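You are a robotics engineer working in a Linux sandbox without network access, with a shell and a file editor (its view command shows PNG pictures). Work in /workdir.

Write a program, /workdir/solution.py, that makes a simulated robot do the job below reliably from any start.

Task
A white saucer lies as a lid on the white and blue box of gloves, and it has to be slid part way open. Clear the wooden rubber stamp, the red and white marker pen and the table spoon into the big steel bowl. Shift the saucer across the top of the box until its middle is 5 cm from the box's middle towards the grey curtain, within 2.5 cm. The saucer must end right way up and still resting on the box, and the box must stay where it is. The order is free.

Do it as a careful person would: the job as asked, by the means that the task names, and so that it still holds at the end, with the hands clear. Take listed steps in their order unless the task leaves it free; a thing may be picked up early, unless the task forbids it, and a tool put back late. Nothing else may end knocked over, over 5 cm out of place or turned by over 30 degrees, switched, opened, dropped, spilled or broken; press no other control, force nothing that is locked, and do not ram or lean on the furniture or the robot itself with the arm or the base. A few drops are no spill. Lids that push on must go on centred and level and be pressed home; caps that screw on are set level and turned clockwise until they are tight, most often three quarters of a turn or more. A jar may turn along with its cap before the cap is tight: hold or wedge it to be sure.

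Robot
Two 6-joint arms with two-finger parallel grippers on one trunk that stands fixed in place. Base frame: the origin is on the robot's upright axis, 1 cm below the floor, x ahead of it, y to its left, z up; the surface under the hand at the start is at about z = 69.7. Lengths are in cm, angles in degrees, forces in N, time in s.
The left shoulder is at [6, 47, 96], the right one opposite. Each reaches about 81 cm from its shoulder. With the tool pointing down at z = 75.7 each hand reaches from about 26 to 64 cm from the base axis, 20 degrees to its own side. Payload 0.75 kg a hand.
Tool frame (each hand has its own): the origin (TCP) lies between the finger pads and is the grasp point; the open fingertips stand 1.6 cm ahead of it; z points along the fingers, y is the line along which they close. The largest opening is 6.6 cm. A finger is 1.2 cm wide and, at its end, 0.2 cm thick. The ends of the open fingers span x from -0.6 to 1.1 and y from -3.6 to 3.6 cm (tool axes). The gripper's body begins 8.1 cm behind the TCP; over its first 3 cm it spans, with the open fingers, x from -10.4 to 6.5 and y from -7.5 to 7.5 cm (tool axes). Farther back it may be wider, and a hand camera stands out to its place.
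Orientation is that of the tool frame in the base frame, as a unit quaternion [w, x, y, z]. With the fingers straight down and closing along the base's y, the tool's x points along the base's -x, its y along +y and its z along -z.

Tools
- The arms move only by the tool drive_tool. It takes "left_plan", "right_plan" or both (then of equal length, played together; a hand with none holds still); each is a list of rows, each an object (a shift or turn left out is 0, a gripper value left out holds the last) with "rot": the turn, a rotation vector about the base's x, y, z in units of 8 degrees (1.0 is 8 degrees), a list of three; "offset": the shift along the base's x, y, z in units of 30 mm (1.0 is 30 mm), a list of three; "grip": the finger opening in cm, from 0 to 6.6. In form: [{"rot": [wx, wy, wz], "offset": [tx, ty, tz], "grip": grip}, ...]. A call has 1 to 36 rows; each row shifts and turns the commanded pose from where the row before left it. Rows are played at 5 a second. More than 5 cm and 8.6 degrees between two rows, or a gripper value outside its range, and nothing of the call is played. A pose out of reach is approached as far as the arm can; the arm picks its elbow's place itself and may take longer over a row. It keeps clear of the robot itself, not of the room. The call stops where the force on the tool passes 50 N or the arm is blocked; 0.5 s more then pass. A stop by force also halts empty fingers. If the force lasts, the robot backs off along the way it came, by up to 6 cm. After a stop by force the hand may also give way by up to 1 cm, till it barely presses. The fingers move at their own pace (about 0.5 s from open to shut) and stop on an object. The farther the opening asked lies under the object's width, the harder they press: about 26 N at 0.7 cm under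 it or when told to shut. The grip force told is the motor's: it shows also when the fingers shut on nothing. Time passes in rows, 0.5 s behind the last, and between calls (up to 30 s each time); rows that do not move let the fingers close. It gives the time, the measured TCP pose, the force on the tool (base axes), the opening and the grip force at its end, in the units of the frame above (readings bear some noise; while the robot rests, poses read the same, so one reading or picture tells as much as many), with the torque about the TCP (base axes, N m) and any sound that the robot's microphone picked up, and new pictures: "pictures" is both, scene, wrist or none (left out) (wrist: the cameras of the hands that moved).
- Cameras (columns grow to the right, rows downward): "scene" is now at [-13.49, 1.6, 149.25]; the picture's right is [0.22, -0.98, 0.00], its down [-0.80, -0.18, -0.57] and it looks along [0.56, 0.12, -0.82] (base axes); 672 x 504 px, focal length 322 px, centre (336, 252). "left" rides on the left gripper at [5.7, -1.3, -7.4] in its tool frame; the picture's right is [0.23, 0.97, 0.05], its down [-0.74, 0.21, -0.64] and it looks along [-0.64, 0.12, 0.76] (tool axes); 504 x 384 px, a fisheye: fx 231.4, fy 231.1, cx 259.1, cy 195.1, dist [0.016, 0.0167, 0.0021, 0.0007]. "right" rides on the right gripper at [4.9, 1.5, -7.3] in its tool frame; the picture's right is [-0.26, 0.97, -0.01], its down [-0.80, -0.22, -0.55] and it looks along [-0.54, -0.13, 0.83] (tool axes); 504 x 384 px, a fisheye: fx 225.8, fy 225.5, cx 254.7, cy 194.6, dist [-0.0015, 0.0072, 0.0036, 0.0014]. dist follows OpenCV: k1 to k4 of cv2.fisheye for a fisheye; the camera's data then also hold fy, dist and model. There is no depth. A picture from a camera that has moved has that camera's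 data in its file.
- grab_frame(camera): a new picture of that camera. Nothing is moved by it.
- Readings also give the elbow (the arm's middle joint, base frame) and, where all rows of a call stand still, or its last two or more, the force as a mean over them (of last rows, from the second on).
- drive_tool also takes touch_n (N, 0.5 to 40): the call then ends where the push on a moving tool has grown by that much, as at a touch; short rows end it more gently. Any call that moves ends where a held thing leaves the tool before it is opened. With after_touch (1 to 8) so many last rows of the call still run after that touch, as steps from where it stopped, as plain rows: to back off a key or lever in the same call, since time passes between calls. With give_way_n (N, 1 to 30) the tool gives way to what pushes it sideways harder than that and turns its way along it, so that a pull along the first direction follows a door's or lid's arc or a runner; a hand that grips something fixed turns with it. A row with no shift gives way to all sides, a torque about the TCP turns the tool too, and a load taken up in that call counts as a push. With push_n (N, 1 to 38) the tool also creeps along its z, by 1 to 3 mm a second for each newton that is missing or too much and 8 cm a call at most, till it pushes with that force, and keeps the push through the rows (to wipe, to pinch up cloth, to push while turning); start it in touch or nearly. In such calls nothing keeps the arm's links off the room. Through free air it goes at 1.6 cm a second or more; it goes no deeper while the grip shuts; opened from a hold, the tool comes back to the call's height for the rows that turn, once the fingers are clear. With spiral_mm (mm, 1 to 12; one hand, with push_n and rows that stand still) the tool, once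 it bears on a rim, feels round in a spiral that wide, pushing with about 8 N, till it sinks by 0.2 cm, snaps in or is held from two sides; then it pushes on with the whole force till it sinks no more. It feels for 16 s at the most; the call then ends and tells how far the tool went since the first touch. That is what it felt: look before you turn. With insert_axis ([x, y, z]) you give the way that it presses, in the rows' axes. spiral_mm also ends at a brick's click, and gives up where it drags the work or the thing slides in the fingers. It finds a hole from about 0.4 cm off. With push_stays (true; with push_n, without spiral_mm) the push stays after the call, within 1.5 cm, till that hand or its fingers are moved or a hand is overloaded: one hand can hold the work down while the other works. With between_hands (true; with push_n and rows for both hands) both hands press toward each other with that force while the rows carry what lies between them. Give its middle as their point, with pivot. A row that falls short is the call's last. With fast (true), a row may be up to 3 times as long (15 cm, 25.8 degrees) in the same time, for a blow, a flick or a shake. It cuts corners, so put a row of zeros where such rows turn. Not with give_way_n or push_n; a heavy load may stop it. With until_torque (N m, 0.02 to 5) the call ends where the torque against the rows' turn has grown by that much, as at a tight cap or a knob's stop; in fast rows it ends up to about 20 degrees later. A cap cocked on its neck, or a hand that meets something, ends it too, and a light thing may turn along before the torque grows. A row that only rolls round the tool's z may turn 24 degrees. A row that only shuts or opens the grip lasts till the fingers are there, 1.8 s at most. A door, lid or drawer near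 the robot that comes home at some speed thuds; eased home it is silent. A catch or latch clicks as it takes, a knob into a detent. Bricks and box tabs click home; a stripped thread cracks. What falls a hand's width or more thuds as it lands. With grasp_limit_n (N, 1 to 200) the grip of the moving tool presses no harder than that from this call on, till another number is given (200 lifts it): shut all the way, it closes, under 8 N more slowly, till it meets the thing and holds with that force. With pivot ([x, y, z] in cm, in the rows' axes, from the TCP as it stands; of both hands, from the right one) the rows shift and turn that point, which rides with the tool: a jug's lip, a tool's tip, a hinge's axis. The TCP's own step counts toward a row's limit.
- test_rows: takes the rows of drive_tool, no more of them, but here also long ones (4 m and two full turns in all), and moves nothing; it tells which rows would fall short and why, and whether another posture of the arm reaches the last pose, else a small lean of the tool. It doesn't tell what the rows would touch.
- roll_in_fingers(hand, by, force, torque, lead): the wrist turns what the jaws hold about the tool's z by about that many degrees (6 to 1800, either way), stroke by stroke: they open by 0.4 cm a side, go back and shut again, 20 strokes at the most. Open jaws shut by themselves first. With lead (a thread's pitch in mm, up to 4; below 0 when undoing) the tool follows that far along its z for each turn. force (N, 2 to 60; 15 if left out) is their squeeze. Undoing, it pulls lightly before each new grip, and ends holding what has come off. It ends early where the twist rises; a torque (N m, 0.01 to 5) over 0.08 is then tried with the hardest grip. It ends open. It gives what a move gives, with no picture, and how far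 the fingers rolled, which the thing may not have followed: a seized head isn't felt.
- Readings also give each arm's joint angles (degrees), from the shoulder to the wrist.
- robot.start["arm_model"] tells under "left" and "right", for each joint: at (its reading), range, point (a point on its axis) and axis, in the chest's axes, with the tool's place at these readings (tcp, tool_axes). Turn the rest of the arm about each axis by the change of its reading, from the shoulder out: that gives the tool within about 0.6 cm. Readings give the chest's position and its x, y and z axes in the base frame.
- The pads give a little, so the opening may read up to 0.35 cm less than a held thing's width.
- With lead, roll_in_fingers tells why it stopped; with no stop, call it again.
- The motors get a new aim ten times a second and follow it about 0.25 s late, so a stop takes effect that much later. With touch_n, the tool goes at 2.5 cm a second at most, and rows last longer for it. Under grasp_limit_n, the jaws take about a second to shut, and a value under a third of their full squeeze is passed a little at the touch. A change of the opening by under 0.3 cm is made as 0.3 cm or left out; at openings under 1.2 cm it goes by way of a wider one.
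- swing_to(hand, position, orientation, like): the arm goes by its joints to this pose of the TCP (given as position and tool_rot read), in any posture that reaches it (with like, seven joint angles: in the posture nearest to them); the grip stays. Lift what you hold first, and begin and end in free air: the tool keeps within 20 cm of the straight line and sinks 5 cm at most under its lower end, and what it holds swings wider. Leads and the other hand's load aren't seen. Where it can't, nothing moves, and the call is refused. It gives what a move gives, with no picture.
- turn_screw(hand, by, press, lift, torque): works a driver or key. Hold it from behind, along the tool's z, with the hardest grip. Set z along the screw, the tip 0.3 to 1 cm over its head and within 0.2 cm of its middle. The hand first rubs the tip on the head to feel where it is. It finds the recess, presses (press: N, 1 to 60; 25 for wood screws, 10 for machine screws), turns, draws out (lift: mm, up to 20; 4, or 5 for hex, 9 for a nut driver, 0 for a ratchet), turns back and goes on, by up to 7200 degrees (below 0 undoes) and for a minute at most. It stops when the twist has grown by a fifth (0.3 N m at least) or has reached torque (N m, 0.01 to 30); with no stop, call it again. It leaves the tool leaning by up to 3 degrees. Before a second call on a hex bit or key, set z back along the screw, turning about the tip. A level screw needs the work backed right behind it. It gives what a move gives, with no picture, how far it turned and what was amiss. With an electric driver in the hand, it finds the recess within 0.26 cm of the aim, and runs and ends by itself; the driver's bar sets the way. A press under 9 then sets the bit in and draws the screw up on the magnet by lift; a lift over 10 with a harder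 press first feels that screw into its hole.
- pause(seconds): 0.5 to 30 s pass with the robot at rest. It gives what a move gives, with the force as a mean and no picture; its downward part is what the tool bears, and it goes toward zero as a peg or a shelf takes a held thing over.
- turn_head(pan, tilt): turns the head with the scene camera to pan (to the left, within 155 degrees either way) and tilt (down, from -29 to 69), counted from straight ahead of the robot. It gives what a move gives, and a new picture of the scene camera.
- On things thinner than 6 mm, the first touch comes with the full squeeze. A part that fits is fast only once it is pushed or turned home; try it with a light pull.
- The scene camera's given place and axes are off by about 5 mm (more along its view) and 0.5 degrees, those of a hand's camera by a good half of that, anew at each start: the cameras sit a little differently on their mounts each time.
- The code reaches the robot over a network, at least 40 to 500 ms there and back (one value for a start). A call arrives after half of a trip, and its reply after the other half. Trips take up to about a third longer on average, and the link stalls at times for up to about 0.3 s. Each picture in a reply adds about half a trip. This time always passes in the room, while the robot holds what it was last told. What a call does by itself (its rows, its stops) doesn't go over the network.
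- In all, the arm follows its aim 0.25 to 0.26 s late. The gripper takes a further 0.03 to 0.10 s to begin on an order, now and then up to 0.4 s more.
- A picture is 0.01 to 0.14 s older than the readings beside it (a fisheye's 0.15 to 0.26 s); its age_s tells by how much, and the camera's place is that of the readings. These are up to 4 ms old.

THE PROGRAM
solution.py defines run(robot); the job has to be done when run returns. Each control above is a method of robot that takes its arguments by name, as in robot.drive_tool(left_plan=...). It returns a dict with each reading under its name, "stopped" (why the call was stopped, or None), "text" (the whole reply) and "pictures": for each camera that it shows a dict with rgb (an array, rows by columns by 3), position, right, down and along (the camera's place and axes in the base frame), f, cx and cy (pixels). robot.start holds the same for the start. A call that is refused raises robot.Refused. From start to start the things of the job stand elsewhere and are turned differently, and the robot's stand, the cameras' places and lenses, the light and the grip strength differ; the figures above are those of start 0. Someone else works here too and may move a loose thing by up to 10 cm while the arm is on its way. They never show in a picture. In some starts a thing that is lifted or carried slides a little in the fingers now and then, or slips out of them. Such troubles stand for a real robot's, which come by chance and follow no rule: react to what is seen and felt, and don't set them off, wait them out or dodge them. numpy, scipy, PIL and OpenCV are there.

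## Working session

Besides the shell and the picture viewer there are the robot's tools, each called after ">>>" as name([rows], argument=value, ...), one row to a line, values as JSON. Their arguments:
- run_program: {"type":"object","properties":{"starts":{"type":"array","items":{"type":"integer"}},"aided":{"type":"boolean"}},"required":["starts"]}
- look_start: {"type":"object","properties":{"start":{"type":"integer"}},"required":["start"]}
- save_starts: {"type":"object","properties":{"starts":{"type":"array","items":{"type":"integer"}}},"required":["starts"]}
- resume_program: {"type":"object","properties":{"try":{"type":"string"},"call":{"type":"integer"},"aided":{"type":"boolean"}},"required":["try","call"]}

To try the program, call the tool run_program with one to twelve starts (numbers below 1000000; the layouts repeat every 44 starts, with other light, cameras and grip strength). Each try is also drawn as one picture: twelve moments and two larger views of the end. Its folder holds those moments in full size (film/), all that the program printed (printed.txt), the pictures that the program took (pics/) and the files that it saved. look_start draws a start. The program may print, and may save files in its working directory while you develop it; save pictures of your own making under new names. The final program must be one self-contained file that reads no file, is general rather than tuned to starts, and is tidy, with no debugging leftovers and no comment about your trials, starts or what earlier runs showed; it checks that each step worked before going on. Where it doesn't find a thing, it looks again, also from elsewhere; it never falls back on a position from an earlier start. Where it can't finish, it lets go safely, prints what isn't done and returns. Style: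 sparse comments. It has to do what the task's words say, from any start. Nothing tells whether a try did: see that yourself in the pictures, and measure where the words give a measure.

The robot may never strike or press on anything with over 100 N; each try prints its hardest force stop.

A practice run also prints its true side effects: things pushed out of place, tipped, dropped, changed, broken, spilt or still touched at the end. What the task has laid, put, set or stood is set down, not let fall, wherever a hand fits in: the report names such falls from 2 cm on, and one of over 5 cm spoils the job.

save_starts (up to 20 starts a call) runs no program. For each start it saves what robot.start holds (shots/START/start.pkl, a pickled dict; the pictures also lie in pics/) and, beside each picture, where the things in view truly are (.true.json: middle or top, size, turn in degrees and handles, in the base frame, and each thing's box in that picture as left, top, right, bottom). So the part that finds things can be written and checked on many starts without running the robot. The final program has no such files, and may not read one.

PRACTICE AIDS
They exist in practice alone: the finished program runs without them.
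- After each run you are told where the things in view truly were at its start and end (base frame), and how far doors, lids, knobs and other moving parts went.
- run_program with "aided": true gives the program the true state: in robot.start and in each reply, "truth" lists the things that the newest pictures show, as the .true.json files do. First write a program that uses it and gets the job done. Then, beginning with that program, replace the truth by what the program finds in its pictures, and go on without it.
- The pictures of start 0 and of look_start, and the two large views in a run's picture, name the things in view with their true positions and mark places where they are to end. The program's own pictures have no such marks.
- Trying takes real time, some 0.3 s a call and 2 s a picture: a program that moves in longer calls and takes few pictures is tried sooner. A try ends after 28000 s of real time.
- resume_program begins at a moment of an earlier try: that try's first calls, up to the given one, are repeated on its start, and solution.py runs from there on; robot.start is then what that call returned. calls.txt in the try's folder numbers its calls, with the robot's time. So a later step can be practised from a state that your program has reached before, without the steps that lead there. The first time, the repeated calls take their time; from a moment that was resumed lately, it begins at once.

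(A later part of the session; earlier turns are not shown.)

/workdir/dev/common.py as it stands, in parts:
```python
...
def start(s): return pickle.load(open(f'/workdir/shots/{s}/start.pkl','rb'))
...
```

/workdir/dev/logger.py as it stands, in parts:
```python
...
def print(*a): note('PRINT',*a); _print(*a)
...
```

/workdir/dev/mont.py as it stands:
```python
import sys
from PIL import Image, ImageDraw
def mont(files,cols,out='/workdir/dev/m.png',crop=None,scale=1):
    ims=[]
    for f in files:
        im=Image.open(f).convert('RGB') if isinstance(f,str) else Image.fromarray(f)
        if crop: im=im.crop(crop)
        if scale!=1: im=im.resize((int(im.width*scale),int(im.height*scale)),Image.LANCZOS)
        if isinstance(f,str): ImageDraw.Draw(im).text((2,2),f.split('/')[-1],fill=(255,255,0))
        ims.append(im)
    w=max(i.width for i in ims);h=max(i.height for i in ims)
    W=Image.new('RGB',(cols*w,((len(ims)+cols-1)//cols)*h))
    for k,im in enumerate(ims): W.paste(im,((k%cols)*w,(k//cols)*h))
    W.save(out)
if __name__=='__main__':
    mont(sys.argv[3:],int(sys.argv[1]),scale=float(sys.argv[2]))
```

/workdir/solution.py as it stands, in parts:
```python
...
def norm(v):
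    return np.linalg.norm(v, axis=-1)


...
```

```bash
cd /workdir/dev && cat > kin.py <<'E'
import pickle,numpy as np
from scipy.spatial.transform import Rotation as R
np.set_printoptions(precision=2,suppress=True,linewidth=200)
def fk(m,q):
    rot=R.identity();t=np.zeros(3);A=[];P=[]
    for i in (0,1,3,4,5,6):
        a=rot.apply(m['axis'][i]);p=rot.apply(m['point'][i])+t;A.append(a);P.append(p)
        r=R.from_rotvec(a*np.radians(q[len(A)-1]-m['at'][i]));rot=r*rot;t=r.apply(t-p)+p
    tcp=rot.apply(m['tcp'])+t;A=np.array(A);P=np.array(P)
    return tcp,rot*R.from_matrix(np.array(m['tool_axes']).T),np.r_[np.cross(A,tcp-P).T,A.T]
def ik(m,p,rot,q):
    q=np.array(q,float)
    for _ in range(20):
        t,r,J=fk(m,q);q+=np.degrees(np.linalg.solve(J,np.r_[p-t,(rot*r.inv()).as_rotvec()])).clip(-10,10)
    return q
def read(r,s):
    q=r[s+'_tool_rot'];return np.array(r[s+'_position'])-r['chest position'],R.from_quat([*q[1:],q[0]]),np.delete(r[s+'_joint angles'],2)
if __name__=='__main__':
    import sys
    L=[l for l in pickle.load(open('/workdir/runs/'+sys.argv[1]+'/log.pkl','rb')) if l[0]!='note']
    M=L[0][2]['arm_model'];cmd={s:read(L[0][2],s)[:2] for s in M};ql={s:read(L[0][2],s)[2] for s in M}
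    for n,(name,k,r) in enumerate(L[:int(sys.argv[2])]):
        if name!='drive_tool':continue
        for s in M:
            if s+'_plan' not in k: continue
            p,rot=cmd[s]
            for row in k[s+'_plan']:
                p=p+3*np.array(row.get('offset',[0,0,0]));rot=R.from_rotvec(8*np.array(row.get('rot',[0,0,0.])),degrees=True)*rot
            cmd[s]=p,rot
            if r['stopped']: cmd={x:read(r,x)[:2] for x in M}
            pr,rr,q0=read(r,s);qr=ik(M[s],pr,rr,q0);qc=ik(M[s],*cmd[s],q0)
            J=fk(M[s],qr)[2];tau=J[:3].T@r[s+'_contact_force']/100+J[3:].T@r[s+'_torque']
            print(n,s[0],'T' if r['stopped'] else ' ','dq',np.round(qr-ql[s],1),'err',qr-qc,'tau',tau,'model',np.abs(qr-q0).max().round(2));ql[s]=qr
E
python3 kin.py 005_start0 67
```

```text
1 l   dq [-40.1 -47.6  36.3   0.8  10.3 -39.6] err [-0.32  0.74 -1.61  0.79  0.68  0.02] tau [ 0.12 -0.06 -3.59  0.1  -2.43  0.08] model 0.08
2 r   dq [-36.8 -29.3  30.2   0.6  -1.3 -36.6] err [-0.32  0.65 -1.    0.53  0.58 -0.13] tau [ 0.28 -0.2  -3.79  0.19 -2.55 -0.  ] model 0.09
4 r   dq [ 33.1  63.5 -59.   -0.5  -2.9  33.1] err [-0.15  1.31  1.05  0.03 -0.57  0.08] tau [-0.1  -2.64 -7.39 -0.14 -5.92 -0.04] model 0.14
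6 r   dq [  0.9  -1.6  19.    0.  -19.6   0.7] err [-0.15 -1.08  1.56  0.07 -0.88 -0.05] tau [-0.22 -2.85 -2.9  -0.19 -0.85 -0.07] model 0.2
8 r   dq [-34.4 -61.8  39.9   0.4  22.4 -34.5] err [-0.74  0.72 -1.11  0.5   0.52 -0.78] tau [ 0.14  0.02 -3.55  0.11 -2.61  0.06] model 0.13
10 l   dq [ 47.7  67.9 -54.    0.4 -31.5 -14.5] err [-0.51  1.45  0.78  1.22 -0.29 -0.58] tau [-0.51 -1.83 -6.63 -0.11 -5.31  0.04] model 0.17
12 l   dq [ -0.4  12.2 -12.6   1.3  -1.1  -4.2] err [-0.23 -0.79  1.58  1.17 -0.31 -0.78] tau [0.79 3.4  6.89 0.05 5.66 0.  ] model 0.37
13 l   dq [-0.3  0.9 -0.7  0.2  0.  -0.4] err [-0.27 -0.4   0.35  1.24  0.66 -0.91] tau [ 0.68 -0.01  2.16  0.06  2.54 -0.02] model 0.28
15 l   dq [ 0.  -0.1  0.3 -0.  -0.4  0.1] err [-0.26 -0.5   0.62  1.23  0.22 -0.82] tau [-0.63 -3.82 -3.41 -0.15 -1.62  0.01] model 0.04
16 l   dq [ 0.2 -0.   2.1 -0.3 -1.9  1. ] err [-0.52 -0.34  1.14  1.41 -0.25 -1.34] tau [-0.33 -3.4  -3.88  0.09 -2.26  0.05] model 0.11
17 l   dq [ 0.3  0.1  0.1 -0.1 -0.1  0.4] err [-0.49 -0.59  1.89  1.43 -0.66 -1.17] tau [ 0.24  4.02  6.58  0.06  4.85 -0.01] model 0.07
18 l   dq [ 0.   3.8 -4.9 -0.1  0.7 -0.1] err [-0.48 -1.43  2.94  1.38 -1.22 -1.28] tau [0.18 3.86 7.04 0.05 5.83 0.  ] model 0.08
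19 l   dq [ 0.   0.4 -0.4 -0.1  0.2  0. ] err [-0.46 -1.16  2.07  1.32 -0.46 -1.24] tau [0.1  0.59 2.99 0.07 3.25 0.03] model 0.22
20 l   dq [-0.1  3.4 -3.   0.1 -0.2 -0. ] err [-0.54 -1.46  2.97  1.46 -0.85 -1.3 ] tau [0.41 3.35 6.38 0.12 5.84 0.04] model 0.09
21 l   dq [ 0.   0.4 -0.8  0.   0.2  0.1] err [-0.49 -1.07  2.17  1.49 -0.62 -1.22] tau [ 0.24  3.44  6.56  0.    5.9  -0.  ] model 0.1
22 l   dq [ 0.  -0.  -3.7 -0.   5.6  0.5] err [-0.45  2.34  0.97  1.48  0.15 -0.82] tau [ 0.18  4.41  1.77  0.06 -0.54 -0.03] model 0.4
24 l   dq [-18.5 -45.7  61.5   1.5 -19.4  -6.7] err [-0.41  1.67 -0.5   1.72  0.97 -1.4 ] tau [ 0.32  0.55 -4.79  0.12 -3.22 -0.03] model 0.15
26 l   dq [ -2.6   2.8  15.1   4.  -19.8  -6.8] err [-0.51 -1.05  0.02  2.76  1.11 -2.87] tau [ 0.41 -2.3  -2.24  0.03 -0.56 -0.11] model 0.05
27 l   dq [-0.1  4.   1.3  1.4 -5.2 -1.5] err [-0.59 -1.07  0.09  3.22  1.1  -3.33] tau [-0.61 -2.62 -2.56 -0.15 -0.72 -0.09] model 0.12
29 l   dq [ 0.2  5.6 -1.6 -1.7 -0.1  1.6] err [-0.69 -1.23  1.2   3.08  0.48 -3.59] tau [-0.11  0.94  4.97 -0.08  2.33  0.05] model 0.1
30 l   dq [ 0.1  0.7 -1.2 -0.2  0.6  0.2] err [-0.73 -1.2   1.32  3.16  0.45 -3.78] tau [-0.18  1.12  5.16 -0.12  2.39  0.03] model 0.23
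31 l T dq [ 0.2  2.3 -0.   0.2 -2.   0.3] err [0. 0. 0. 0. 0. 0.] tau [ 0.18  0.52 -0.39  0.05 -0.51  0.02] model 0.32
32 l T dq [-0.   0.  -0.   0.2 -0.2 -0.2] err [0. 0. 0. 0. 0. 0.] tau [ 0.15  0.16 -0.23  0.05 -0.34  0.02] model 0.12
34 l   dq [-0.   0.   0.   0.3 -0.  -0.2] err [-0.    0.    0.01  0.28 -0.03 -0.24] tau [-0.47 -0.88 -2.    0.03 -0.71  0.04] model 0.11
35 l   dq [-0.4 -8.5  3.3 -0.9  6.3  0.4] err [ 0.05  1.58 -0.83  0.51  0.29 -0.68] tau [-0.48  1.38 -3.48  0.09 -2.49  0.07] model 0.1
36 l   dq [ 0.  -4.5 -1.1 -1.   6.3  1.3] err [ 0.08  1.76 -0.1   0.55  0.08 -0.63] tau [0.61 4.18 3.4  0.13 0.73 0.05] model 0.07
37 l   dq [-0.1 -0.3 -0.1 -0.2  0.3  0. ] err [ 0.01  1.44 -0.15  0.33  0.37 -0.61] tau [-0.02  3.36  2.38 -0.01  0.28  0.04] model 0.06
39 l   dq [-25.8 -44.8   0.   -6.   62.2  28.8] err [ 1.2   1.54 -2.29 -0.14  0.74  0.65] tau [ 0.16 -0.12 -3.77  0.24 -2.47 -0.03] model 0.13
42 r   dq [ 33.8  84.3 -82.8  -1.   -0.8 122.7] err [ 0.19  2.16 -3.43 -0.6   2.88  0.1 ] tau [-0.07 -0.64  1.13 -0.1   2.28  0.05] model 0.14
44 r   dq [  0.4   1.4  15.7   0.2 -15.6   2.3] err [ 0.    1.13 -1.75 -0.46  1.8  -0.07] tau [-0.08 -3.45 -2.86 -0.07 -1.08 -0.04] model 0.25
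45 r   dq [ 0.1  0.   0.4  0.  -0.4  0.1] err [-0.08  1.28 -1.98 -0.46  1.87 -0.15] tau [ 0.21 -3.5  -2.94  0.02 -1.13 -0.01] model 0.23
47 r   dq [-0.6 -1.6  7.3  0.  -3.7 -0.5] err [ 0.28  3.24 -1.54 -0.41  1.53  0.23] tau [ 0.46 -2.61 -7.23  0.2  -5.88  0.06] model 0.03
48 r   dq [-0.4 -0.3 -2.7 -0.1  1.4 -0.3] err [ 0.29  0.86 -0.09 -0.46  0.85  0.31] tau [ 0.56  3.9   6.72  0.25  4.87 -0.03] model 0.11
49 r   dq [-0.   0.1  0.3  0.  -0.1 -0. ] err [ 0.26  1.85 -1.52 -0.45  1.64  0.29] tau [ 0.38 -2.97 -4.44  0.14 -2.92 -0.  ] model 0.08
51 r   dq [ 0.  -0.   0.1 -0.  -0.1  0. ] err [ 0.26  1.82 -1.42 -0.45  1.57  0.29] tau [0.37 0.94 1.41 0.2  0.84 0.03] model 0.07
52 r   dq [-0.  -0.1  0.2  0.1 -0.1 -0.1] err [ 0.15  2.24 -1.44 -0.34  1.16  0.15] tau [-0.23 -0.93 -2.38 -0.1  -2.25 -0.02] model 0.18
53 r   dq [-0.  -0.   0.9 -0.  -0.9 -0. ] err [ 0.07  1.67 -1.37 -0.34  1.67  0.08] tau [-0.86 -3.42 -4.52 -0.3  -2.7   0.01] model 0.16
54 r T dq [ 0.1  0.7  0.9 -0.1 -2.4  0.1] err [0. 0. 0. 0. 0. 0.] tau [ 0.48  2.02  3.47  0.03  2.25 -0.02] model 0.1
55 r T dq [-0.1  0.1 -0.1 -0.  -0.6 -0.2] err [0. 0. 0. 0. 0. 0.] tau [ 0.39 -5.21 -6.91  0.12 -4.47 -0.03] model 0.06
56 r   dq [ 0.1 -0.1 -0.   0.   0.9  0.1] err [ 0.06 -0.08 -0.04  0.02  0.92  0.05] tau [0.05 4.05 6.34 0.09 4.22 0.01] model 0.09
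57 r   dq [ 0.  -1.6 -2.9  0.   6.3 -0.1] err [ 0.07  2.17 -0.7   0.05  1.17 -0.02] tau [-0.13  4.66  2.8   0.02  0.22  0.03] model 0.23
59 r   dq [  19.2  -16.    23.1    0.6  -10.3 -171.3] err [-0.24  1.84 -3.81  0.13  4.85  0.41] tau [-0.05 -1.67 -4.19  0.12 -2.51  0.09] model 0.06
60 r   dq [  0.    6.6   3.3  -0.  -11.4   0. ] err [-0.19 -0.13 -3.02  0.07  4.5   0.46] tau [ 0.87 -3.09 -2.49  0.33 -0.46  0.05] model 0.11
61 r   dq [ 0.5  3.   1.8  0.1 -4.6  0.1] err [-0.3  -0.24 -2.31  0.17  4.12 -0.02] tau [ 0.09 -3.14 -2.54  0.03 -0.52 -0.02] model 0.05
62 r T dq [ 0.1  1.7  0.  -0.  -1.8  0.1] err [0. 0. 0. 0. 0. 0.] tau [-0.05 -0.1  -0.43 -0.15 -0.37 -0.07] model 0.1
63 r T dq [-0.  -0.  -0.   0.1 -0.1 -0.1] err [0. 0. 0. 0. 0. 0.] tau [-0.12 -0.64 -1.37 -0.11 -0.78 -0.04] model 0.06
64 r   dq [ 0.   0.   0.1 -0.1  0.   0.1] err [ 0.    0.    0.09 -0.1   0.05  0.06] tau [-0.19 -0.1   0.6  -0.14  0.53 -0.02] model 0.15
65 r   dq [ 0.1 -5.3  0.3 -0.   6.2  0.1] err [ 0.02  1.88 -0.73 -0.12  0.19  0.08] tau [ 0.07  1.32 -3.05 -0.05 -3.16 -0.03] model 0.22
66 r   dq [-0.  -0.1  0.1  0.1 -0.1 -0.1] err [-0.01  1.73 -0.64 -0.03  0.1   0.  ] tau [-0.   -0.45 -5.83 -0.02 -4.36 -0.01] model 0.06
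```

```bash
cd /workdir/dev && python3 - <<'E'
import pickle,numpy as np
L=[l for l in pickle.load(open('/workdir/runs/005_start0/log.pkl','rb')) if l[0]!='note']
for i in (31,32,54,55,62,63,82,83,93): print(i,L[i][2]['stopped'],round(L[i][2]['clock']-L[i-1][2]['clock'],1))
from mont import mont
mont([L[i][2]['pictures']['left']['rgb'] for i in (14,25,28,33,88,91)],3)
E
python3 tl.py 005_start0 152 200 m | cut -c1-150
```

```text
31 stopped in row 9 (left hand): the force on the tool changed by as much as was asked; the commanded pose now lies on the row's line, as far along as the tool got 2.3
32 stopped in row 4 (left hand): the force on the tool changed by as much as was asked; the commanded pose now lies on the row's line, as far along as the tool got 1.4
54 stopped in row 11 (right hand): the force on the tool changed by as much as was asked; the commanded pose now lies on the row's line, as far along as the tool got 2.6
55 stopped in row 7 (right hand): the force on the tool changed by as much as was asked; the commanded pose now lies on the row's line, as far along as the tool got 2.0
62 stopped in row 9 (right hand): the force on the tool changed by as much as was asked; the commanded pose now lies on the row's line, as far along as the tool got 2.3
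63 stopped in row 3 (right hand): the force on the tool changed by as much as was asked; the commanded pose now lies on the row's line, as far along as the tool got 1.2
82 stopped in row 7 (left hand): the force on the tool changed by as much as was asked; the commanded pose now lies on the row's line, as far along as the tool got 1.9
83 stopped in row 4 (left hand): the force on the tool changed by as much as was asked; the commanded pose now lies on the row's line, as far along as the tool got 1.3
93 stopped in row 16 (left hand): the force on the tool changed by as much as was asked; the commanded pose now lies on the row's line, as far along as the tool got 3.9
152   mv l 2 [-0.  0.  2.] -> [32.85, -4.43, 89.18] F [-3.9, 4.7, -8.1] o 6.59 
153   mv l 29 [-6.2 47.1 17.7] -> [27.28, 42.03, 109.38] F [9.6, -3.5, 5.1] o 6.59 
155   mv l 28 [ -0.2 -38.6 -26.2] -> [26.74, 3.78, 83.43] F [2.6, -3.3, 4.9] o 6.59 
156 far <spoon 36.2,-0.1 z68.9 y-22 s0.45 m0.44>
157   mv l 35 [ 7.4 -7.6  6.5] -> [33.98, -3.72, 89.22] F [-0.6, 1.2, 3.0] o 6.59 
158 far <spoon 34.3,-5.0 z75.3 y-180 s0.49 m0.49>
159   mv l 35 [-8.2  7.8 -7.1] -> [25.96, 4.05, 82.89] F [1.2, -2.6, 5.4] o 6.59 
160 far <spoon 35.5,-0.3 z68.9 y-20 s0.42 m0.41>
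160 PRINT spoon: it does not stay in one place
161   mv l 4 [0. 0. 6.] -> [25.8, 4.53, 86.66] F [0.0, 0.9, -8.4] o 6.59 
162   mv l 26 [ 1.  38.4 20.8] -> [27.29, 42.31, 109.37] F [10.1, -3.8, 5.9] o 6.59 
164   mv l 28 [ -0.2 -38.7 -26.2] -> [26.8, 3.77, 83.39] F [2.5, -2.9, 5.5] o 6.59 
165 far <spoon 36.6,-0.2 z68.9 y-22 s0.50 m0.49>
166   mv l 34 [ 5.3 -6.6  6.5] -> [31.84, -2.74, 89.25] F [-6.5, 11.3, 1.3] o 6.59 
167 far <spoon 34.2,-5.2 z75.3 y-182 s0.46 m0.47>
168   mv l 34 [ 1.  -1.9  0. ] -> [32.97, -4.76, 89.2] F [3.9, -8.5, 5.7] o 6.59 
169 far <spoon 37.6,-1.7 z75.3 y-22 s0.44 m0.43>
169 PRINT spoon: it does not stay in one place
170   mv l 2 [-0.  0.  2.] -> [32.81, -4.54, 89.13] F [-1.0, 0.9, -6.1] o 6.59 
171   mv l 29 [-6.1 47.1 17.6] -> [27.22, 42.19, 109.26] F [10.5, -3.1, 4.9] o 6.59 
172 way [6.05 1.3 ]
172 push plan right [18.92 -8.02  0.  ] 0.00 [6.05 1.3 ]
173   mv r 23 [  2.3  28.9 -22.9] -> [29.84, -12.98, 87.3] F [2.1, 3.3, 6.9] o 6.59 
174   mv r 4 [-0.2 -0.1 -5.6] -> [29.71, -13.13, 81.55] F [1.7, 2.2, 5.8] o 6.59 
175 saucer near <saucer 37.2,-12.1 z75.3 y0 s0.61 m0.69>
176   mv r 2 [0 0 0] -> [29.69, -13.07, 81.38] F [-0.5, -2.3, 2.6] o 5.0 
177   mv r 2 [ 0.1 -0.6 -2.2] -> [29.64, -13.53, 79.37] F [2.1, 2.9, 5.8] o 5.0 
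178   mv r 15 [ 0.   0.  -3.6] -> [29.67, -13.59, 77.81] F [-1.4, -2.7, 0.1] o 4.97 T
178 lower True 0.86 [-1.4, -2.7, 0.1]
179   mv r 9 [ 0.   0.  -2.1] -> [29.7, -13.49, 77.79] F [-0.6, -1.8, 0.0] o 5.0 T
179 lower True 0.84 [-0.6, -1.8, 0.0]
180   mv r 2 [0.  0.  3.5] -> [29.38, -14.0, 80.14] F [-2.5, -1.7, -8.8] o 5.0 
181   mv r 2 [ 0.4  0.3 -1.5] -> [29.85, -13.43, 80.11] F [-8.0, -9.6, 4.4] o 5.0 
182   mv r 1 [-0.1 -0.3 -1.1] -> [30.07, -13.19, 79.4] F [1.9, 3.4, 6.3] o 5.0 
183   mv r 1 [-0.3 -0.5 -0.4] -> [29.76, -13.63, 78.87] F [2.5, 5.7, 5.6] o 5.0 
184   mv r 1 [-0.  -0.1 -0.4] -> [29.79, -13.69, 78.63] F [1.3, 3.1, 6.2] o 5.0 
185   mv r 2 [ 0.7  0.1 -0.1] -> [30.2, -13.98, 78.18] F [-7.1, -10.2, 3.3] o 5.0 
185 push -0.46 [0.28 0.44 0.32] [-7.1, -10.2, 3.3]
186   mv r 3 [1.  0.6 0.2] -> [31.21, -13.31, 78.34] F [-8.4, -11.5, 3.3] o 5.0 
186 push 0.28 [-0.   -0.08  0.16] [-8.4, -11.5, 3.3]
187   mv r 2 [0.7 0.1 0.1] -> [31.88, -13.18, 78.43] F [-9.6, -11.2, 3.5] o 5.0 
187       TRUE saucer [37.8, -11.4, 76.8] yaw -3.0 tilt 0 [76.0, 77.7]
187 push 1.02 [ 0.04 -0.06  0.07] [-9.6, -11.2, 3.5]
188   mv r 2 [0.8 0.1 0. ] -> [32.57, -13.18, 78.47] F [-9.4, -11.3, 3.1] o 5.0 
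188       TRUE saucer [38.5, -11.4, 76.8] yaw -3.0 tilt 0 [76.0, 77.7]
188 push 1.75 [0.08 0.1  0.03] [-9.4, -11.3, 3.1]
189   mv r 3 [0.8 0.3 0. ] -> [33.41, -12.88, 78.45] F [-9.3, -11.2, 3.9] o 5.0 
189       TRUE saucer [39.3, -11.1, 76.8] yaw -3.0 tilt 0 [76.0, 77.7]
189 push 2.49 [-0.04 -0.04  0.05] [-9.3, -11.2, 3.9]
190   mv r 2 [0.7 0.1 0. ] -> [34.06, -12.72, 78.49] F [-10.2, -10.1, 3.6] o 5.0 
190       TRUE saucer [40.0, -10.9, 76.8] yaw -4.0 tilt 0 [76.0, 77.7]
190 push 3.23 [ 0.03 -0.05  0.01] [-10.2, -10.1, 3.6]
191   mv r 2 [0.8 0.1 0. ] -> [34.88, -12.56, 78.54] F [-10.5, -12.0, 3.5] o 5.0 
191       TRUE saucer [40.8, -10.8, 76.8] yaw -4.0 tilt 0 [76.0, 77.7]
191 push 3.97 [-0.06 -0.05 -0.04] [-10.5, -12.0, 3.5]
192   mv r 2 [ 0.7  0.1 -0. ] -> [35.54, -12.47, 78.45] F [-10.0, -11.6, 2.0] o 5.0 
192       TRUE saucer [41.5, -10.7, 76.8] yaw -4.0 tilt 0 [76.0, 77.7]
192 push 4.71 [-0.    0.01  0.05] [-10.0, -11.6, 2.0]
193   mv r 2 [0.7 0.2 0. ] -> [36.24, -12.29, 78.5] F [-11.3, -11.8, 2.7] o 5.0 
193       TRUE saucer [42.1, -10.5, 76.8] yaw -4.0 tilt 0 [76.0, 77.7]
193 push 5.45 [ 0.02 -0.01 -0.  ] [-11.3, -11.8, 2.7]
194   mv r 2 [ 0.7  0.1 -0. ] -> [36.99, -12.25, 78.49] F [-11.3, -11.8, 3.3] o 5.0 
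194       TRUE saucer [42.9, -10.5, 76.8] yaw -5.0 tilt 0 [76.0, 77.7]
194 push 6.19 [-0.    0.1   0.01] [-11.3, -11.8, 3.3]
195   mv r 4 [-1.5 -0.3  1.5] -> [35.68, -12.67, 78.59] F [10.3, 11.9, -8.2] o 5.0 
196   mv r 3 [0. 0. 7.] -> [35.49, -12.9, 85.24] F [-1.1, -1.3, -9.0] o 5.0 
197   mv r 2 [0 0 0] -> [35.51, -12.9, 85.31] F [-0.7, -2.5, -8.4] o 6.59 
198   mv r 24 [ -8.3 -29.1  22.9] -> [27.97, -41.1, 109.97] F [11.3, 3.2, 5.3] o 6.59 
199 way [-0.23  0.03]
199 PRINT not cleared: ['spoon'] saucer True
```

View /workdir/dev/m.png

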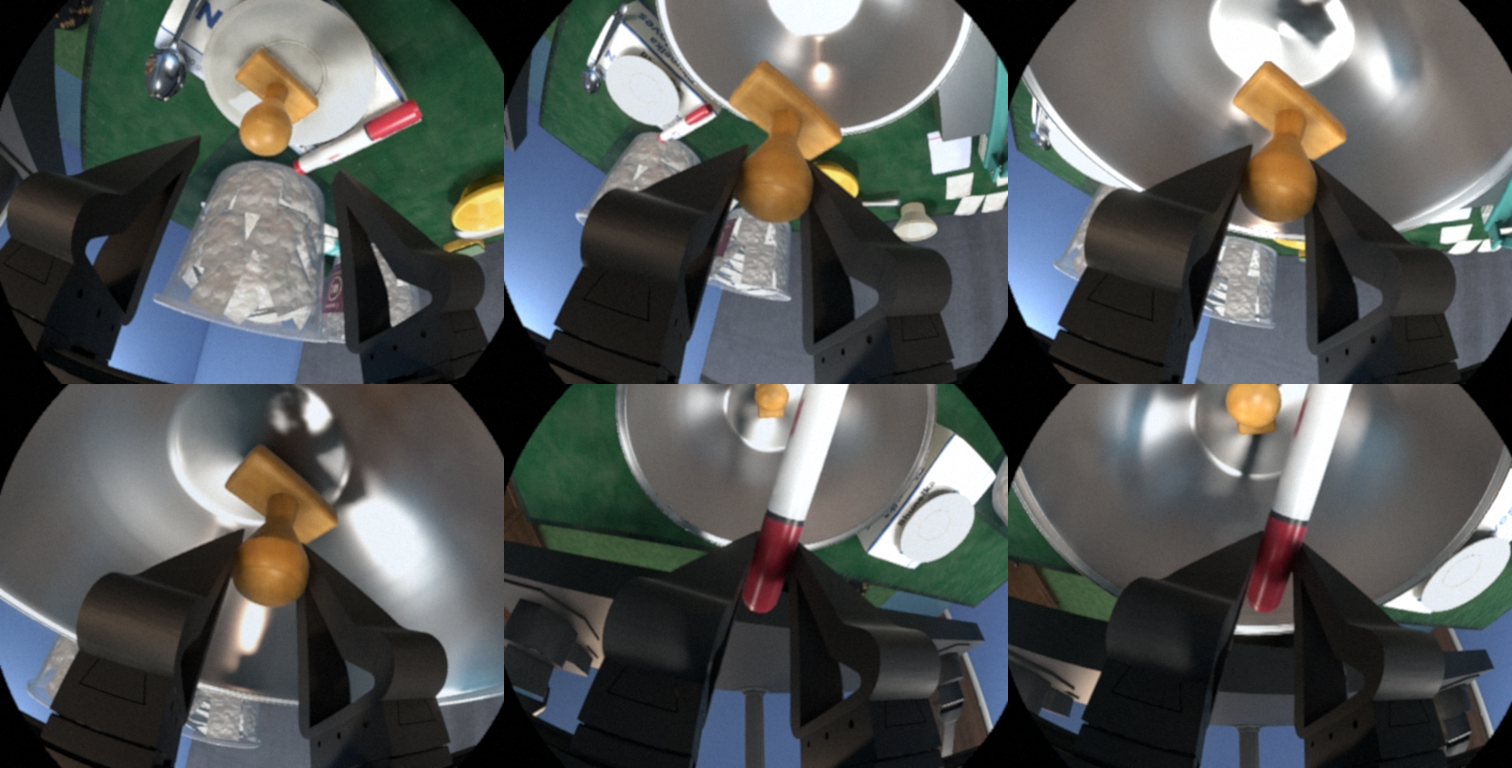

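```bash
cd /workdir && cat > dev/probe_id.py <<'E'
import numpy as np, pickle
from scipy.spatial.transform import Rotation as R
L1,L2=30.58,30.0
def ik(sh,p,rot):
    w=p+rot.apply([0,0,-20])-sh;d=np.linalg.norm(w)
    base=np.arctan2(w[1],w[0]);up=np.arccos(w[2]/d)-np.arccos((L1**2+d*d-L2**2)/(2*L1*d));bend=np.arccos((d*d-L1**2-L2**2)/(2*L1*L2))
    return np.degrees(np.r_[base,up,bend,(R.from_euler('ZY',[base,up+bend]).inv()*rot).as_euler('ZYZ')])
def fk(sh,q):
    a=R.from_euler('ZY',q[:2],degrees=True);b=R.from_euler('ZY',[q[0],q[1]+q[2]],degrees=True);t=b*R.from_euler('ZYZ',q[3:],degrees=True)
    return sh+a.apply([0,0,L1])+b.apply([0,0,L2])+t.apply([0,0,20]),t
def run(robot):
    out=[]
    box=[t for t in robot.start['truth'] if t['name'].startswith('box')][0];z=box['foot_top_z'][1]+17
    D=[0,0,1,0]
    robot.swing_to(hand='left',position=[27,42,110],orientation=D)
    for s,spots in(('right',[(44,-3),(30,-10)]),('left',[(41,15),(32,-5)])):
        sh=np.array([6,47 if s=='left' else -47,96.01])
        def rd(r):
            q=r[s+'_tool_rot'];return ik(sh,np.array(r[s+'_position']),R.from_quat([*q[1:],q[0]]))
        robot.swing_to(hand=s,position=[30,0,105],orientation=D)
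        for xy in spots:
            p=np.array([*xy,z]);r=robot.swing_to(hand=s,position=p.tolist(),orientation=D)
            q0=ik(sh,p,R.from_quat([0,1,0,0]));sg=np.array([1,1,-1,1,1,1]);cur=0
            out.append((s,xy,0,q0,rd(r),r))
            for to,n in [(3,3)]+[(3-.6*i,1) for i in range(1,11)]+[(-3+.6*i,1) for i in range(1,11)]+[(-3,6),(-3,5),(3,2),(3,5),(0,1)]:
                P=[fk(sh,q0+sg*a) for a in np.linspace(cur,to,n+1)];cur=to
                rows=[{'offset':((b[0]-a[0])/3).tolist(),'rot':((b[1]*a[1].inv()).as_rotvec(degrees=True)/8).tolist()} for a,b in zip(P,P[1:])]
                r=robot.drive_tool(**{s+'_plan':rows});out.append((s,xy,to,q0+sg*to,rd(r),r))
        robot.swing_to(hand=s,position=[30,0,105],orientation=D)
        robot.swing_to(hand=s,position=[27,42 if s=='left' else -42,110],orientation=D)
    pickle.dump(out,open('id.pkl','wb'))
E
cp dev/probe_id.py solution.py
```

```text
(no output)
```

>>> run_program(starts=[0,1,2,7], aided=true)

```text
start 0: the program crashed; ended at 6 s after 4 calls; force stops 0; side effects: none; picture: runs/006_start0/film.png
truly, at the start (base frame, cm): rubber stamp middle [37.7, -10.1, 80.3], turned 1.0 degrees; mixing bowl top [40.8, 14.9, 70.1], turned -9.0 degrees; marker pen middle [45.8, -9.3, 76.8], turned 91.0 degrees; spoon middle [29.5, -10.0, 76.8], turned -84.0 degrees; saucer middle [37.7, -9.4, 76.8], turned 1.0 degrees; box of nitrile gloves middle [37.7, -9.4, 72.8], turned 1.0 degrees; steel mixing bowl middle [40.8, 14.9, 75.6], turned -9.0 degrees; mixed cracker bag middle [46.3, -26.7, 87.7], turned -109.0 degrees; mixed cracker bag middle [50.4, -26.7, 88.2], turned -171.0 degrees; mixed cracker bag middle [44.6, -33.1, 85.5], turned -76.0 degrees; mixed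 cracker bag middle [50.3, -32.2, 87.8], turned -93.0 degrees; mixed cracker bag middle [50.3, -35.4, 88.6], turned 155.0 degrees; mixed cracker bag middle [45.6, -27.3, 82.2], turned -122.0 degrees; mixed cracker bag middle [52.9, -22.4, 85.6], turned -166.0 degrees; mixed cracker bag middle [47.3, -29.6, 83.0], turned -78.0 degrees; mixed cracker bag middle [50.9, -31.7, 85.8], turned 153.0 degrees
truly, at the end (base frame, cm): rubber stamp middle [37.7, -10.1, 80.3], turned 1.0 degrees; mixing bowl top [40.8, 14.9, 70.1], turned -9.0 degrees; marker pen middle [45.8, -9.3, 76.8], turned 91.0 degrees; spoon middle [29.5, -10.0, 76.8], turned -84.0 degrees; saucer middle [37.7, -9.4, 76.8], turned 1.0 degrees; box of nitrile gloves middle [37.7, -9.4, 72.8], turned 1.0 degrees; steel mixing bowl middle [40.8, 14.9, 75.6], turned -9.0 degrees; mixed cracker bag middle [52.9, -22.4, 85.6], turned -166.0 degrees; mixed cracker bag middle [46.3, -26.7, 87.7], turned -109.0 degrees; mixed cracker bag middle [50.8, -23.2, 79.9], turned -141.0 degrees; mixed cracker bag middle [50.4, -26.7, 88.2], turned -171.0 degrees; mixed cracker bag middle [45.6, -27.3, 82.2], turned -122.0 degrees; mixed cracker bag middle [59.5, -23.5, 85.9], turned 145.0 degrees; mixed cracker bag middle [47.8, -25.2, 74.4], turned -135.0 degrees; mixed cracker bag middle [57.0, -23.5, 79.2], turned 154.0 degrees; mixed cracker bag middle [56.2, -26.2, 86.0], turned 18.0 degrees
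solution.py:6: RuntimeWarning: invalid value encountered in arccos
  base=np.arctan2(w[1],w[0]);up=np.arccos(w[2]/d)-np.arccos((L1**2+d*d-L2**2)/(2*L1*d));bend=np.arccos((d*d-L1**2-L2**2)/(2*L1*L2))
Traceback (most recent call last):
  File "solution.py", line 28, in run
    r=robot.drive_tool(**{s+'_plan':rows});out.append((s,xy,to,q0+sg*to,rd(r),r))
                                                                        ~~^^^
  File "solution.py", line 19, in rd
    q=r[s+'_tool_rot'];return ik(sh,np.array(r[s+'_position']),R.from_quat([*q[1:],q[0]]))
                              ~~^^^^^^^^^^^^^^^^^^^^^^^^^^^^^^^^^^^^^^^^^^^^^^^^^^^^^^^^^^
  File "solution.py", line 7, in ik
    return np.degrees(np.r_[base,up,bend,(R.from_euler('ZY',[base,up+bend]).inv()*rot).as_euler('ZYZ')])
                                          ~~~~~~~~~~~~~~~~~~~~~~~~~~~~~~~~~~~~~~~^~~~
  File "scipy/spatial/transform/_rotation.pyx", line 2692, in scipy.spatial.transform._rotation.Rotation.__mul__
  File "scipy/spatial/transform/_rotation.pyx", line 870, in scipy.spatial.transform._rotation.Rotation.__init__
ValueError: Found zero norm quaternions in `quat`.

start 1: the program crashed; ended at 3 s after 3 calls; force stops 0; side effects: none; picture: runs/006_start1/film.png
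truly, at the start (base frame, cm): rubber stamp middle [40.8, 1.4, 86.8], turned 0.0 degrees; mixing bowl top [38.5, 23.9, 75.5], turned 0.0 degrees; marker pen middle [49.7, 2.4, 83.0], turned 90.0 degrees; spoon middle [31.9, 2.2, 82.9], turned -90.0 degrees; saucer middle [40.8, 2.3, 83.0], turned 0.0 degrees; box of nitrile gloves middle [40.8, 2.3, 78.6], turned 0.0 degrees; mixed cracker bag middle [43.9, -23.0, 94.9], turned -109.0 degrees; steel mixing bowl middle [38.5, 23.9, 81.7], turned 0.0 degrees; mixed cracker bag middle [48.3, -22.9, 95.5], turned -172.0 degrees; mixed cracker bag middle [43.1, -23.7, 88.9], turned -122.0 degrees; mixed cracker bag middle [51.1, -18.3, 92.6], turned -166.0 degrees; mixed cracker bag middle [42.0, -30.0, 92.5], turned -76.0 degrees; mixed cracker bag middle [45.0, -26.1, 89.8], turned -78.0 degrees; mixed cracker bag middle [48.3, -29.1, 95.0], turned -94.0 degrees; mixed cracker bag middle [48.8, -19.1, 86.3], turned -141.0 degrees; mixed cracker bag middle [47.5, -27.8, 87.8], turned 178.0 degrees
truly, at the end (base frame, cm): rubber stamp middle [40.8, 1.4, 86.8], turned 0.0 degrees; mixing bowl top [38.5, 23.9, 75.5], turned 0.0 degrees; marker pen middle [49.7, 2.4, 83.0], turned 90.0 degrees; spoon middle [31.9, 2.2, 82.9], turned -90.0 degrees; saucer middle [40.8, 2.3, 83.0], turned 0.0 degrees; box of nitrile gloves middle [40.8, 2.3, 78.6], turned 0.0 degrees; mixed cracker bag middle [43.9, -23.0, 94.9], turned -109.0 degrees; mixed cracker bag middle [51.1, -18.3, 92.6], turned -166.0 degrees; mixed cracker bag middle [48.3, -22.9, 95.5], turned -172.0 degrees; mixed cracker bag middle [43.1, -23.7, 88.9], turned -122.0 degrees; mixed cracker bag middle [48.8, -19.1, 86.3], turned -141.0 degrees; mixed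 cracker bag middle [45.0, -26.1, 89.8], turned -78.0 degrees; mixed cracker bag middle [42.0, -30.0, 92.5], turned -76.0 degrees; steel mixing bowl middle [38.5, 23.9, 81.7], turned 0.0 degrees; mixed cracker bag middle [48.3, -29.1, 95.0], turned -94.0 degrees; sealer timer dial middle [42.4, 46.2, 77.6], turned to -85.7 degrees (shut -120.0, open 120.0)
truly, parts that move: sealer timer dial turns from -120 (shut) to 120 (open) degrees: -85.7 at the start, -85.7 to -85.7 on the way, -85.7 at the end
Traceback (most recent call last):
  File "solution.py", line 22, in run
    p=np.array([*xy,z]);r=robot.swing_to(hand=s,position=p.tolist(),orientation=D)
                          ~~~~~~~~~~~~~~^^^^^^^^^^^^^^^^^^^^^^^^^^^^^^^^^^^^^^^^^^
Refused: it found no way there; nothing moved

start 2: the program crashed; ended at 4 s after 3 calls; force stops 0; side effects: none; picture: runs/006_start2/film.png
truly, at the start (base frame, cm): rubber stamp middle [49.9, -12.9, 84.6], turned -3.0 degrees; mixing bowl top [46.4, 13.3, 73.6], turned -13.0 degrees; marker pen middle [58.7, -12.6, 80.9], turned 87.0 degrees; spoon middle [41.2, -11.7, 80.8], turned 87.0 degrees; saucer middle [50.0, -12.2, 80.9], turned -3.0 degrees; box of nitrile gloves middle [50.0, -12.2, 76.6], turned -3.0 degrees; mixed cracker bag middle [50.5, -33.1, 92.6], turned -112.0 degrees; mixed cracker bag middle [54.9, -33.4, 93.2], turned -174.0 degrees; mixed cracker bag middle [48.3, -39.9, 90.3], turned -79.0 degrees; mixed cracker bag middle [54.5, -39.3, 92.8], turned -98.0 degrees; mixed cracker bag middle [49.7, -33.8, 86.7], turned -126.0 degrees; mixed cracker bag middle [51.4, -36.3, 87.6], turned -81.0 degrees; mixed cracker bag middle [54.2, -42.7, 93.6], turned 149.0 degrees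; mixed cracker bag middle [57.8, -29.0, 90.4], turned -169.0 degrees; mixed cracker bag middle [55.2, -38.9, 90.6], turned 149.0 degrees; mixed cracker bag middle [61.2, -33.3, 90.8], turned 14.0 degrees
truly, at the end (base frame, cm): rubber stamp middle [49.9, -12.9, 84.6], turned -3.0 degrees; mixing bowl top [46.4, 13.3, 73.6], turned -13.0 degrees; marker pen middle [58.7, -12.6, 80.9], turned 87.0 degrees; spoon middle [41.2, -11.7, 80.8], turned 87.0 degrees; saucer middle [50.0, -12.2, 80.9], turned -3.0 degrees; box of nitrile gloves middle [50.0, -12.2, 76.6], turned -3.0 degrees; steel mixing bowl middle [46.4, 13.3, 79.6], turned -13.0 degrees; mixed cracker bag middle [50.5, -33.1, 92.6], turned -112.0 degrees; mixed cracker bag middle [57.8, -29.0, 90.4], turned -169.0 degrees; mixed cracker bag middle [54.9, -33.4, 93.2], turned -174.0 degrees; mixed cracker bag middle [49.7, -33.8, 86.7], turned -126.0 degrees; sealer timer dial middle [53.0, 34.5, 75.6], turned to -85.7 degrees (shut -120.0, open 120.0); mixed cracker bag middle [55.6, -29.7, 84.2], turned -144.0 degrees
truly, parts that move: sealer timer dial turns from -120 (shut) to 120 (open) degrees: -85.7 at the start, -85.7 to -85.7 on the way, -85.7 at the end
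Traceback (most recent call last):
  File "solution.py", line 22, in run
    p=np.array([*xy,z]);r=robot.swing_to(hand=s,position=p.tolist(),orientation=D)
                          ~~~~~~~~~~~~~~^^^^^^^^^^^^^^^^^^^^^^^^^^^^^^^^^^^^^^^^^^
Refused: it found no way there; nothing moved

start 7: the program crashed; ended at 4 s after 3 calls; force stops 0; side effects: none; picture: runs/006_start7/film.png
truly, at the start (base frame, cm): rubber stamp middle [40.9, -11.6, 85.7], turned -5.0 degrees; mixing bowl top [44.8, 11.7, 74.6], turned -7.0 degrees; marker pen middle [49.7, -11.5, 81.9], turned 85.0 degrees; spoon middle [31.8, -10.8, 81.8], turned -96.0 degrees; saucer middle [40.9, -10.8, 81.9], turned -5.0 degrees; box of nitrile gloves middle [40.9, -10.8, 77.6], turned -5.0 degrees; mixed cracker bag middle [45.3, -34.5, 93.6], turned -114.0 degrees; mixed cracker bag middle [49.6, -35.0, 94.2], turned -177.0 degrees; steel mixing bowl middle [44.8, 11.7, 80.6], turned -7.0 degrees; mixed cracker bag middle [52.8, -30.7, 91.3], turned -171.0 degrees; mixed cracker bag middle [44.5, -35.2, 87.7], turned -128.0 degrees; mixed cracker bag middle [42.9, -41.3, 91.3], turned -81.0 degrees; mixed cracker bag middle [46.2, -37.8, 88.6], turned -83.0 degrees; mixed cracker bag middle [49.0, -40.9, 93.7], turned -98.0 degrees; mixed cracker bag middle [50.5, -31.3, 85.2], turned -146.0 degrees; mixed cracker bag middle [49.9, -40.5, 91.6], turned 148.0 degrees
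truly, at the end (base frame, cm): rubber stamp middle [40.9, -11.6, 85.7], turned -5.0 degrees; mixing bowl top [44.8, 11.7, 74.6], turned -7.0 degrees; marker pen middle [49.7, -11.5, 81.9], turned 85.0 degrees; spoon middle [31.8, -10.8, 81.8], turned -96.0 degrees; saucer middle [40.9, -10.8, 81.9], turned -5.0 degrees; box of nitrile gloves middle [40.9, -10.8, 77.6], turned -5.0 degrees; steel mixing bowl middle [44.8, 11.7, 80.6], turned -7.0 degrees; mixed cracker bag middle [45.3, -34.5, 93.6], turned -114.0 degrees; mixed cracker bag middle [52.8, -30.7, 91.3], turned -171.0 degrees; mixed cracker bag middle [49.6, -35.0, 94.2], turned -177.0 degrees; sealer timer dial middle [50.1, 33.1, 76.6], turned to -85.7 degrees (shut -120.0, open 120.0); mixed cracker bag middle [44.5, -35.2, 87.7], turned -128.0 degrees; mixed cracker bag middle [50.5, -31.3, 85.2], turned -146.0 degrees; bag sealer plug middle [61.5, 49.9, 84.5], turned -5.0 degrees; mixed cracker bag middle [46.2, -37.8, 88.6], turned -83.0 degrees; sealer arm middle [65.1, 31.9, 88.0], turned to -22.0 degrees (shut -22.0, open 0.0)
truly, parts that move: sealer timer dial turns from -120 (shut) to 120 (open) degrees: -85.7 at the start, -85.7 to -85.7 on the way, -85.7 at the end; sealer arm turns from -22 (shut) to 0 (open) degrees: -22 at the start, -22 to -22 on the way, -22 at the end
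Traceback (most recent call last):
  File "solution.py", line 22, in run
    p=np.array([*xy,z]);r=robot.swing_to(hand=s,position=p.tolist(),orientation=D)
                          ~~~~~~~~~~~~~~^^^^^^^^^^^^^^^^^^^^^^^^^^^^^^^^^^^^^^^^^^
Refused: it found no way there; nothing moved
```

```bash
cd /workdir && sed -i 's/\[(44,-3),(30,-10)\]/[(43,-3),(30,-10)]/; s/(43,-3)/(41,-2)/; s/(32,-5)/(31,-3)/' dev/probe_id.py && python3 -c "
import numpy as np
print(np.linalg.norm([35,45,23]),np.linalg.norm([25,50,23]))" && sed -i 's/(41,-2)/(38,-6)/; s/(31,-3)/(30,0)/; s/\[1\]+17/[1]+14/; s/position=\[30,0,105\]/position=[28,6 if s=="left" else -8,102]/g' dev/probe_id.py && cp dev/probe_id.py solution.py
```

```text
61.47357155721473 60.44832503882965
```

>>> run_program(starts=[0,2,7], aided=true)

```text
start 0: the program ran to its end; ended at 109 s after 115 calls; force stops 0; side effects: none; picture: runs/007_start0/film.png
truly, at the start (base frame, cm): rubber stamp middle [37.7, -10.1, 80.3], turned 1.0 degrees; mixing bowl top [40.8, 14.9, 70.1], turned -9.0 degrees; marker pen middle [45.8, -9.3, 76.8], turned 91.0 degrees; spoon middle [29.5, -10.0, 76.8], turned -84.0 degrees; saucer middle [37.7, -9.4, 76.8], turned 1.0 degrees; box of nitrile gloves middle [37.7, -9.4, 72.8], turned 1.0 degrees; steel mixing bowl middle [40.8, 14.9, 75.6], turned -9.0 degrees; mixed cracker bag middle [46.3, -26.7, 87.7], turned -109.0 degrees; mixed cracker bag middle [50.4, -26.7, 88.2], turned -171.0 degrees; mixed cracker bag middle [44.6, -33.1, 85.5], turned -76.0 degrees; mixed cracker bag middle [50.3, -32.2, 87.8], turned -93.0 degrees; mixed cracker bag middle [50.3, -35.4, 88.6], turned 155.0 degrees; mixed cracker bag middle [45.6, -27.3, 82.2], turned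 -122.0 degrees; mixed cracker bag middle [52.9, -22.4, 85.6], turned -166.0 degrees; mixed cracker bag middle [47.3, -29.6, 83.0], turned -78.0 degrees; mixed cracker bag middle [50.9, -31.7, 85.8], turned 153.0 degrees
truly, at the end (base frame, cm): rubber stamp middle [37.7, -10.1, 80.3], turned 1.0 degrees; mixing bowl top [40.8, 14.9, 70.1], turned -9.0 degrees; marker pen middle [45.8, -9.3, 76.8], turned 91.0 degrees; spoon middle [29.5, -10.0, 76.8], turned -84.0 degrees; saucer middle [37.7, -9.4, 76.8], turned 1.0 degrees; box of nitrile gloves middle [37.7, -9.4, 72.8], turned 1.0 degrees; mixed cracker bag middle [44.6, -33.1, 85.5], turned -76.0 degrees; mixed cracker bag middle [50.3, -35.4, 88.6], turned 155.0 degrees; mixed cracker bag middle [50.3, -32.2, 87.8], turned -93.0 degrees; mixed cracker bag middle [46.3, -26.7, 87.7], turned -109.0 degrees; mixed cracker bag middle [49.0, -38.8, 84.3], turned -40.0 degrees; mixed cracker bag middle [50.9, -31.7, 85.8], turned 153.0 degrees; mixed cracker bag middle [50.4, -26.7, 88.2], turned -171.0 degrees; mixed cracker bag middle [47.3, -29.6, 83.0], turned -78.0 degrees; mixed cracker bag middle [55.2, -39.8, 86.8], turned 61.0 degrees; mixed cracker bag middle [55.0, -34.2, 87.5], turned 4.0 degrees
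truly, parts that move: sealer timer dial turns from -120 (shut) to 120 (open) degrees: -85.7 at the start, -85.7 to -85.7 on the way, -85.7 at the end; sealer arm turns from -22 (shut) to 0 (open) degrees: -22 at the start, -22 to -22 on the way, -22 at the end

start 2: the program ran to its end; ended at 107 s after 115 calls; force stops 0; side effects: none; picture: runs/007_start2/film.png
truly, at the start (base frame, cm): rubber stamp middle [49.9, -12.9, 84.6], turned -3.0 degrees; mixing bowl top [46.4, 13.3, 73.6], turned -13.0 degrees; marker pen middle [58.7, -12.6, 80.9], turned 87.0 degrees; spoon middle [41.2, -11.7, 80.8], turned 87.0 degrees; saucer middle [50.0, -12.2, 80.9], turned -3.0 degrees; box of nitrile gloves middle [50.0, -12.2, 76.6], turned -3.0 degrees; mixed cracker bag middle [50.5, -33.1, 92.6], turned -112.0 degrees; mixed cracker bag middle [54.9, -33.4, 93.2], turned -174.0 degrees; mixed cracker bag middle [48.3, -39.9, 90.3], turned -79.0 degrees; mixed cracker bag middle [54.5, -39.3, 92.8], turned -98.0 degrees; mixed cracker bag middle [49.7, -33.8, 86.7], turned -126.0 degrees; mixed cracker bag middle [51.4, -36.3, 87.6], turned -81.0 degrees; mixed cracker bag middle [54.2, -42.7, 93.6], turned 149.0 degrees; mixed cracker bag middle [57.8, -29.0, 90.4], turned -169.0 degrees; mixed cracker bag middle [55.2, -38.9, 90.6], turned 149.0 degrees; mixed cracker bag middle [61.2, -33.3, 90.8], turned 14.0 degrees
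truly, at the end (base frame, cm): rubber stamp middle [49.9, -12.9, 84.6], turned -3.0 degrees; mixing bowl top [46.4, 13.3, 73.6], turned -13.0 degrees; marker pen middle [58.7, -12.6, 80.9], turned 87.0 degrees; spoon middle [41.2, -11.7, 80.8], turned 87.0 degrees; saucer middle [50.0, -12.2, 80.9], turned -3.0 degrees; box of nitrile gloves middle [50.0, -12.2, 76.6], turned -3.0 degrees; mixed cracker bag middle [48.3, -39.9, 90.3], turned -79.0 degrees; mixed cracker bag middle [50.5, -33.1, 92.6], turned -112.0 degrees; mixed cracker bag middle [54.2, -42.7, 93.6], turned 149.0 degrees; mixed cracker bag middle [54.5, -39.3, 92.8], turned -98.0 degrees; mixed cracker bag middle [51.4, -36.3, 87.6], turned -81.0 degrees; mixed cracker bag middle [49.7, -33.8, 86.7], turned -126.0 degrees; mixed cracker bag middle [52.6, -46.4, 89.0], turned -43.0 degrees; mixed cracker bag middle [54.9, -33.4, 93.2], turned -174.0 degrees; mixed cracker bag middle [55.2, -38.9, 90.6], turned 149.0 degrees; mixed cracker bag middle [49.4, -41.3, 83.6], turned -86.0 degrees
truly, parts that move: sealer timer dial turns from -120 (shut) to 120 (open) degrees: -85.7 at the start, -85.7 to -85.7 on the way, -85.7 at the end; sealer arm turns from -22 (shut) to 0 (open) degrees: -22 at the start, -22 to -22 on the way, -22 at the end

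start 7: the program ran to its end; ended at 107 s after 115 calls; force stops 0; side effects: none; picture: runs/007_start7/film.png
truly, at the start (base frame, cm): rubber stamp middle [40.9, -11.6, 85.7], turned -5.0 degrees; mixing bowl top [44.8, 11.7, 74.6], turned -7.0 degrees; marker pen middle [49.7, -11.5, 81.9], turned 85.0 degrees; spoon middle [31.8, -10.8, 81.8], turned -96.0 degrees; saucer middle [40.9, -10.8, 81.9], turned -5.0 degrees; box of nitrile gloves middle [40.9, -10.8, 77.6], turned -5.0 degrees; mixed cracker bag middle [45.3, -34.5, 93.6], turned -114.0 degrees; mixed cracker bag middle [49.6, -35.0, 94.2], turned -177.0 degrees; steel mixing bowl middle [44.8, 11.7, 80.6], turned -7.0 degrees; mixed cracker bag middle [52.8, -30.7, 91.3], turned -171.0 degrees; mixed cracker bag middle [44.5, -35.2, 87.7], turned -128.0 degrees; mixed cracker bag middle [42.9, -41.3, 91.3], turned -81.0 degrees; mixed cracker bag middle [46.2, -37.8, 88.6], turned -83.0 degrees; mixed cracker bag middle [49.0, -40.9, 93.7], turned -98.0 degrees; mixed cracker bag middle [50.5, -31.3, 85.2], turned -146.0 degrees; mixed cracker bag middle [49.9, -40.5, 91.6], turned 148.0 degrees
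truly, at the end (base frame, cm): rubber stamp middle [40.9, -11.6, 85.7], turned -5.0 degrees; mixing bowl top [44.8, 11.7, 74.6], turned -7.0 degrees; marker pen middle [49.7, -11.5, 81.9], turned 85.0 degrees; spoon middle [31.8, -10.8, 81.8], turned -96.0 degrees; saucer middle [40.9, -10.8, 81.9], turned -5.0 degrees; box of nitrile gloves middle [40.9, -10.8, 77.6], turned -5.0 degrees; mixed cracker bag middle [42.9, -41.3, 91.3], turned -81.0 degrees; mixed cracker bag middle [45.3, -34.5, 93.6], turned -114.0 degrees; mixed cracker bag middle [48.8, -44.3, 94.6], turned 149.0 degrees; mixed cracker bag middle [49.0, -40.9, 93.7], turned -98.0 degrees; mixed cracker bag middle [49.6, -35.0, 94.2], turned -177.0 degrees; mixed cracker bag middle [46.2, -37.8, 88.6], turned -83.0 degrees; mixed cracker bag middle [44.5, -35.2, 87.7], turned -128.0 degrees; mixed cracker bag middle [47.1, -48.0, 90.0], turned -45.0 degrees; mixed cracker bag middle [49.9, -40.5, 91.6], turned 148.0 degrees; mixed cracker bag middle [44.0, -42.8, 84.6], turned -88.0 degrees
truly, parts that move: sealer timer dial turns from -120 (shut) to 120 (open) degrees: -85.7 at the start, -85.7 to -85.7 on the way, -85.7 at the end; sealer arm turns from -22 (shut) to 0 (open) degrees: -22 at the start, -22 to -22 on the way, -22 at the end
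```

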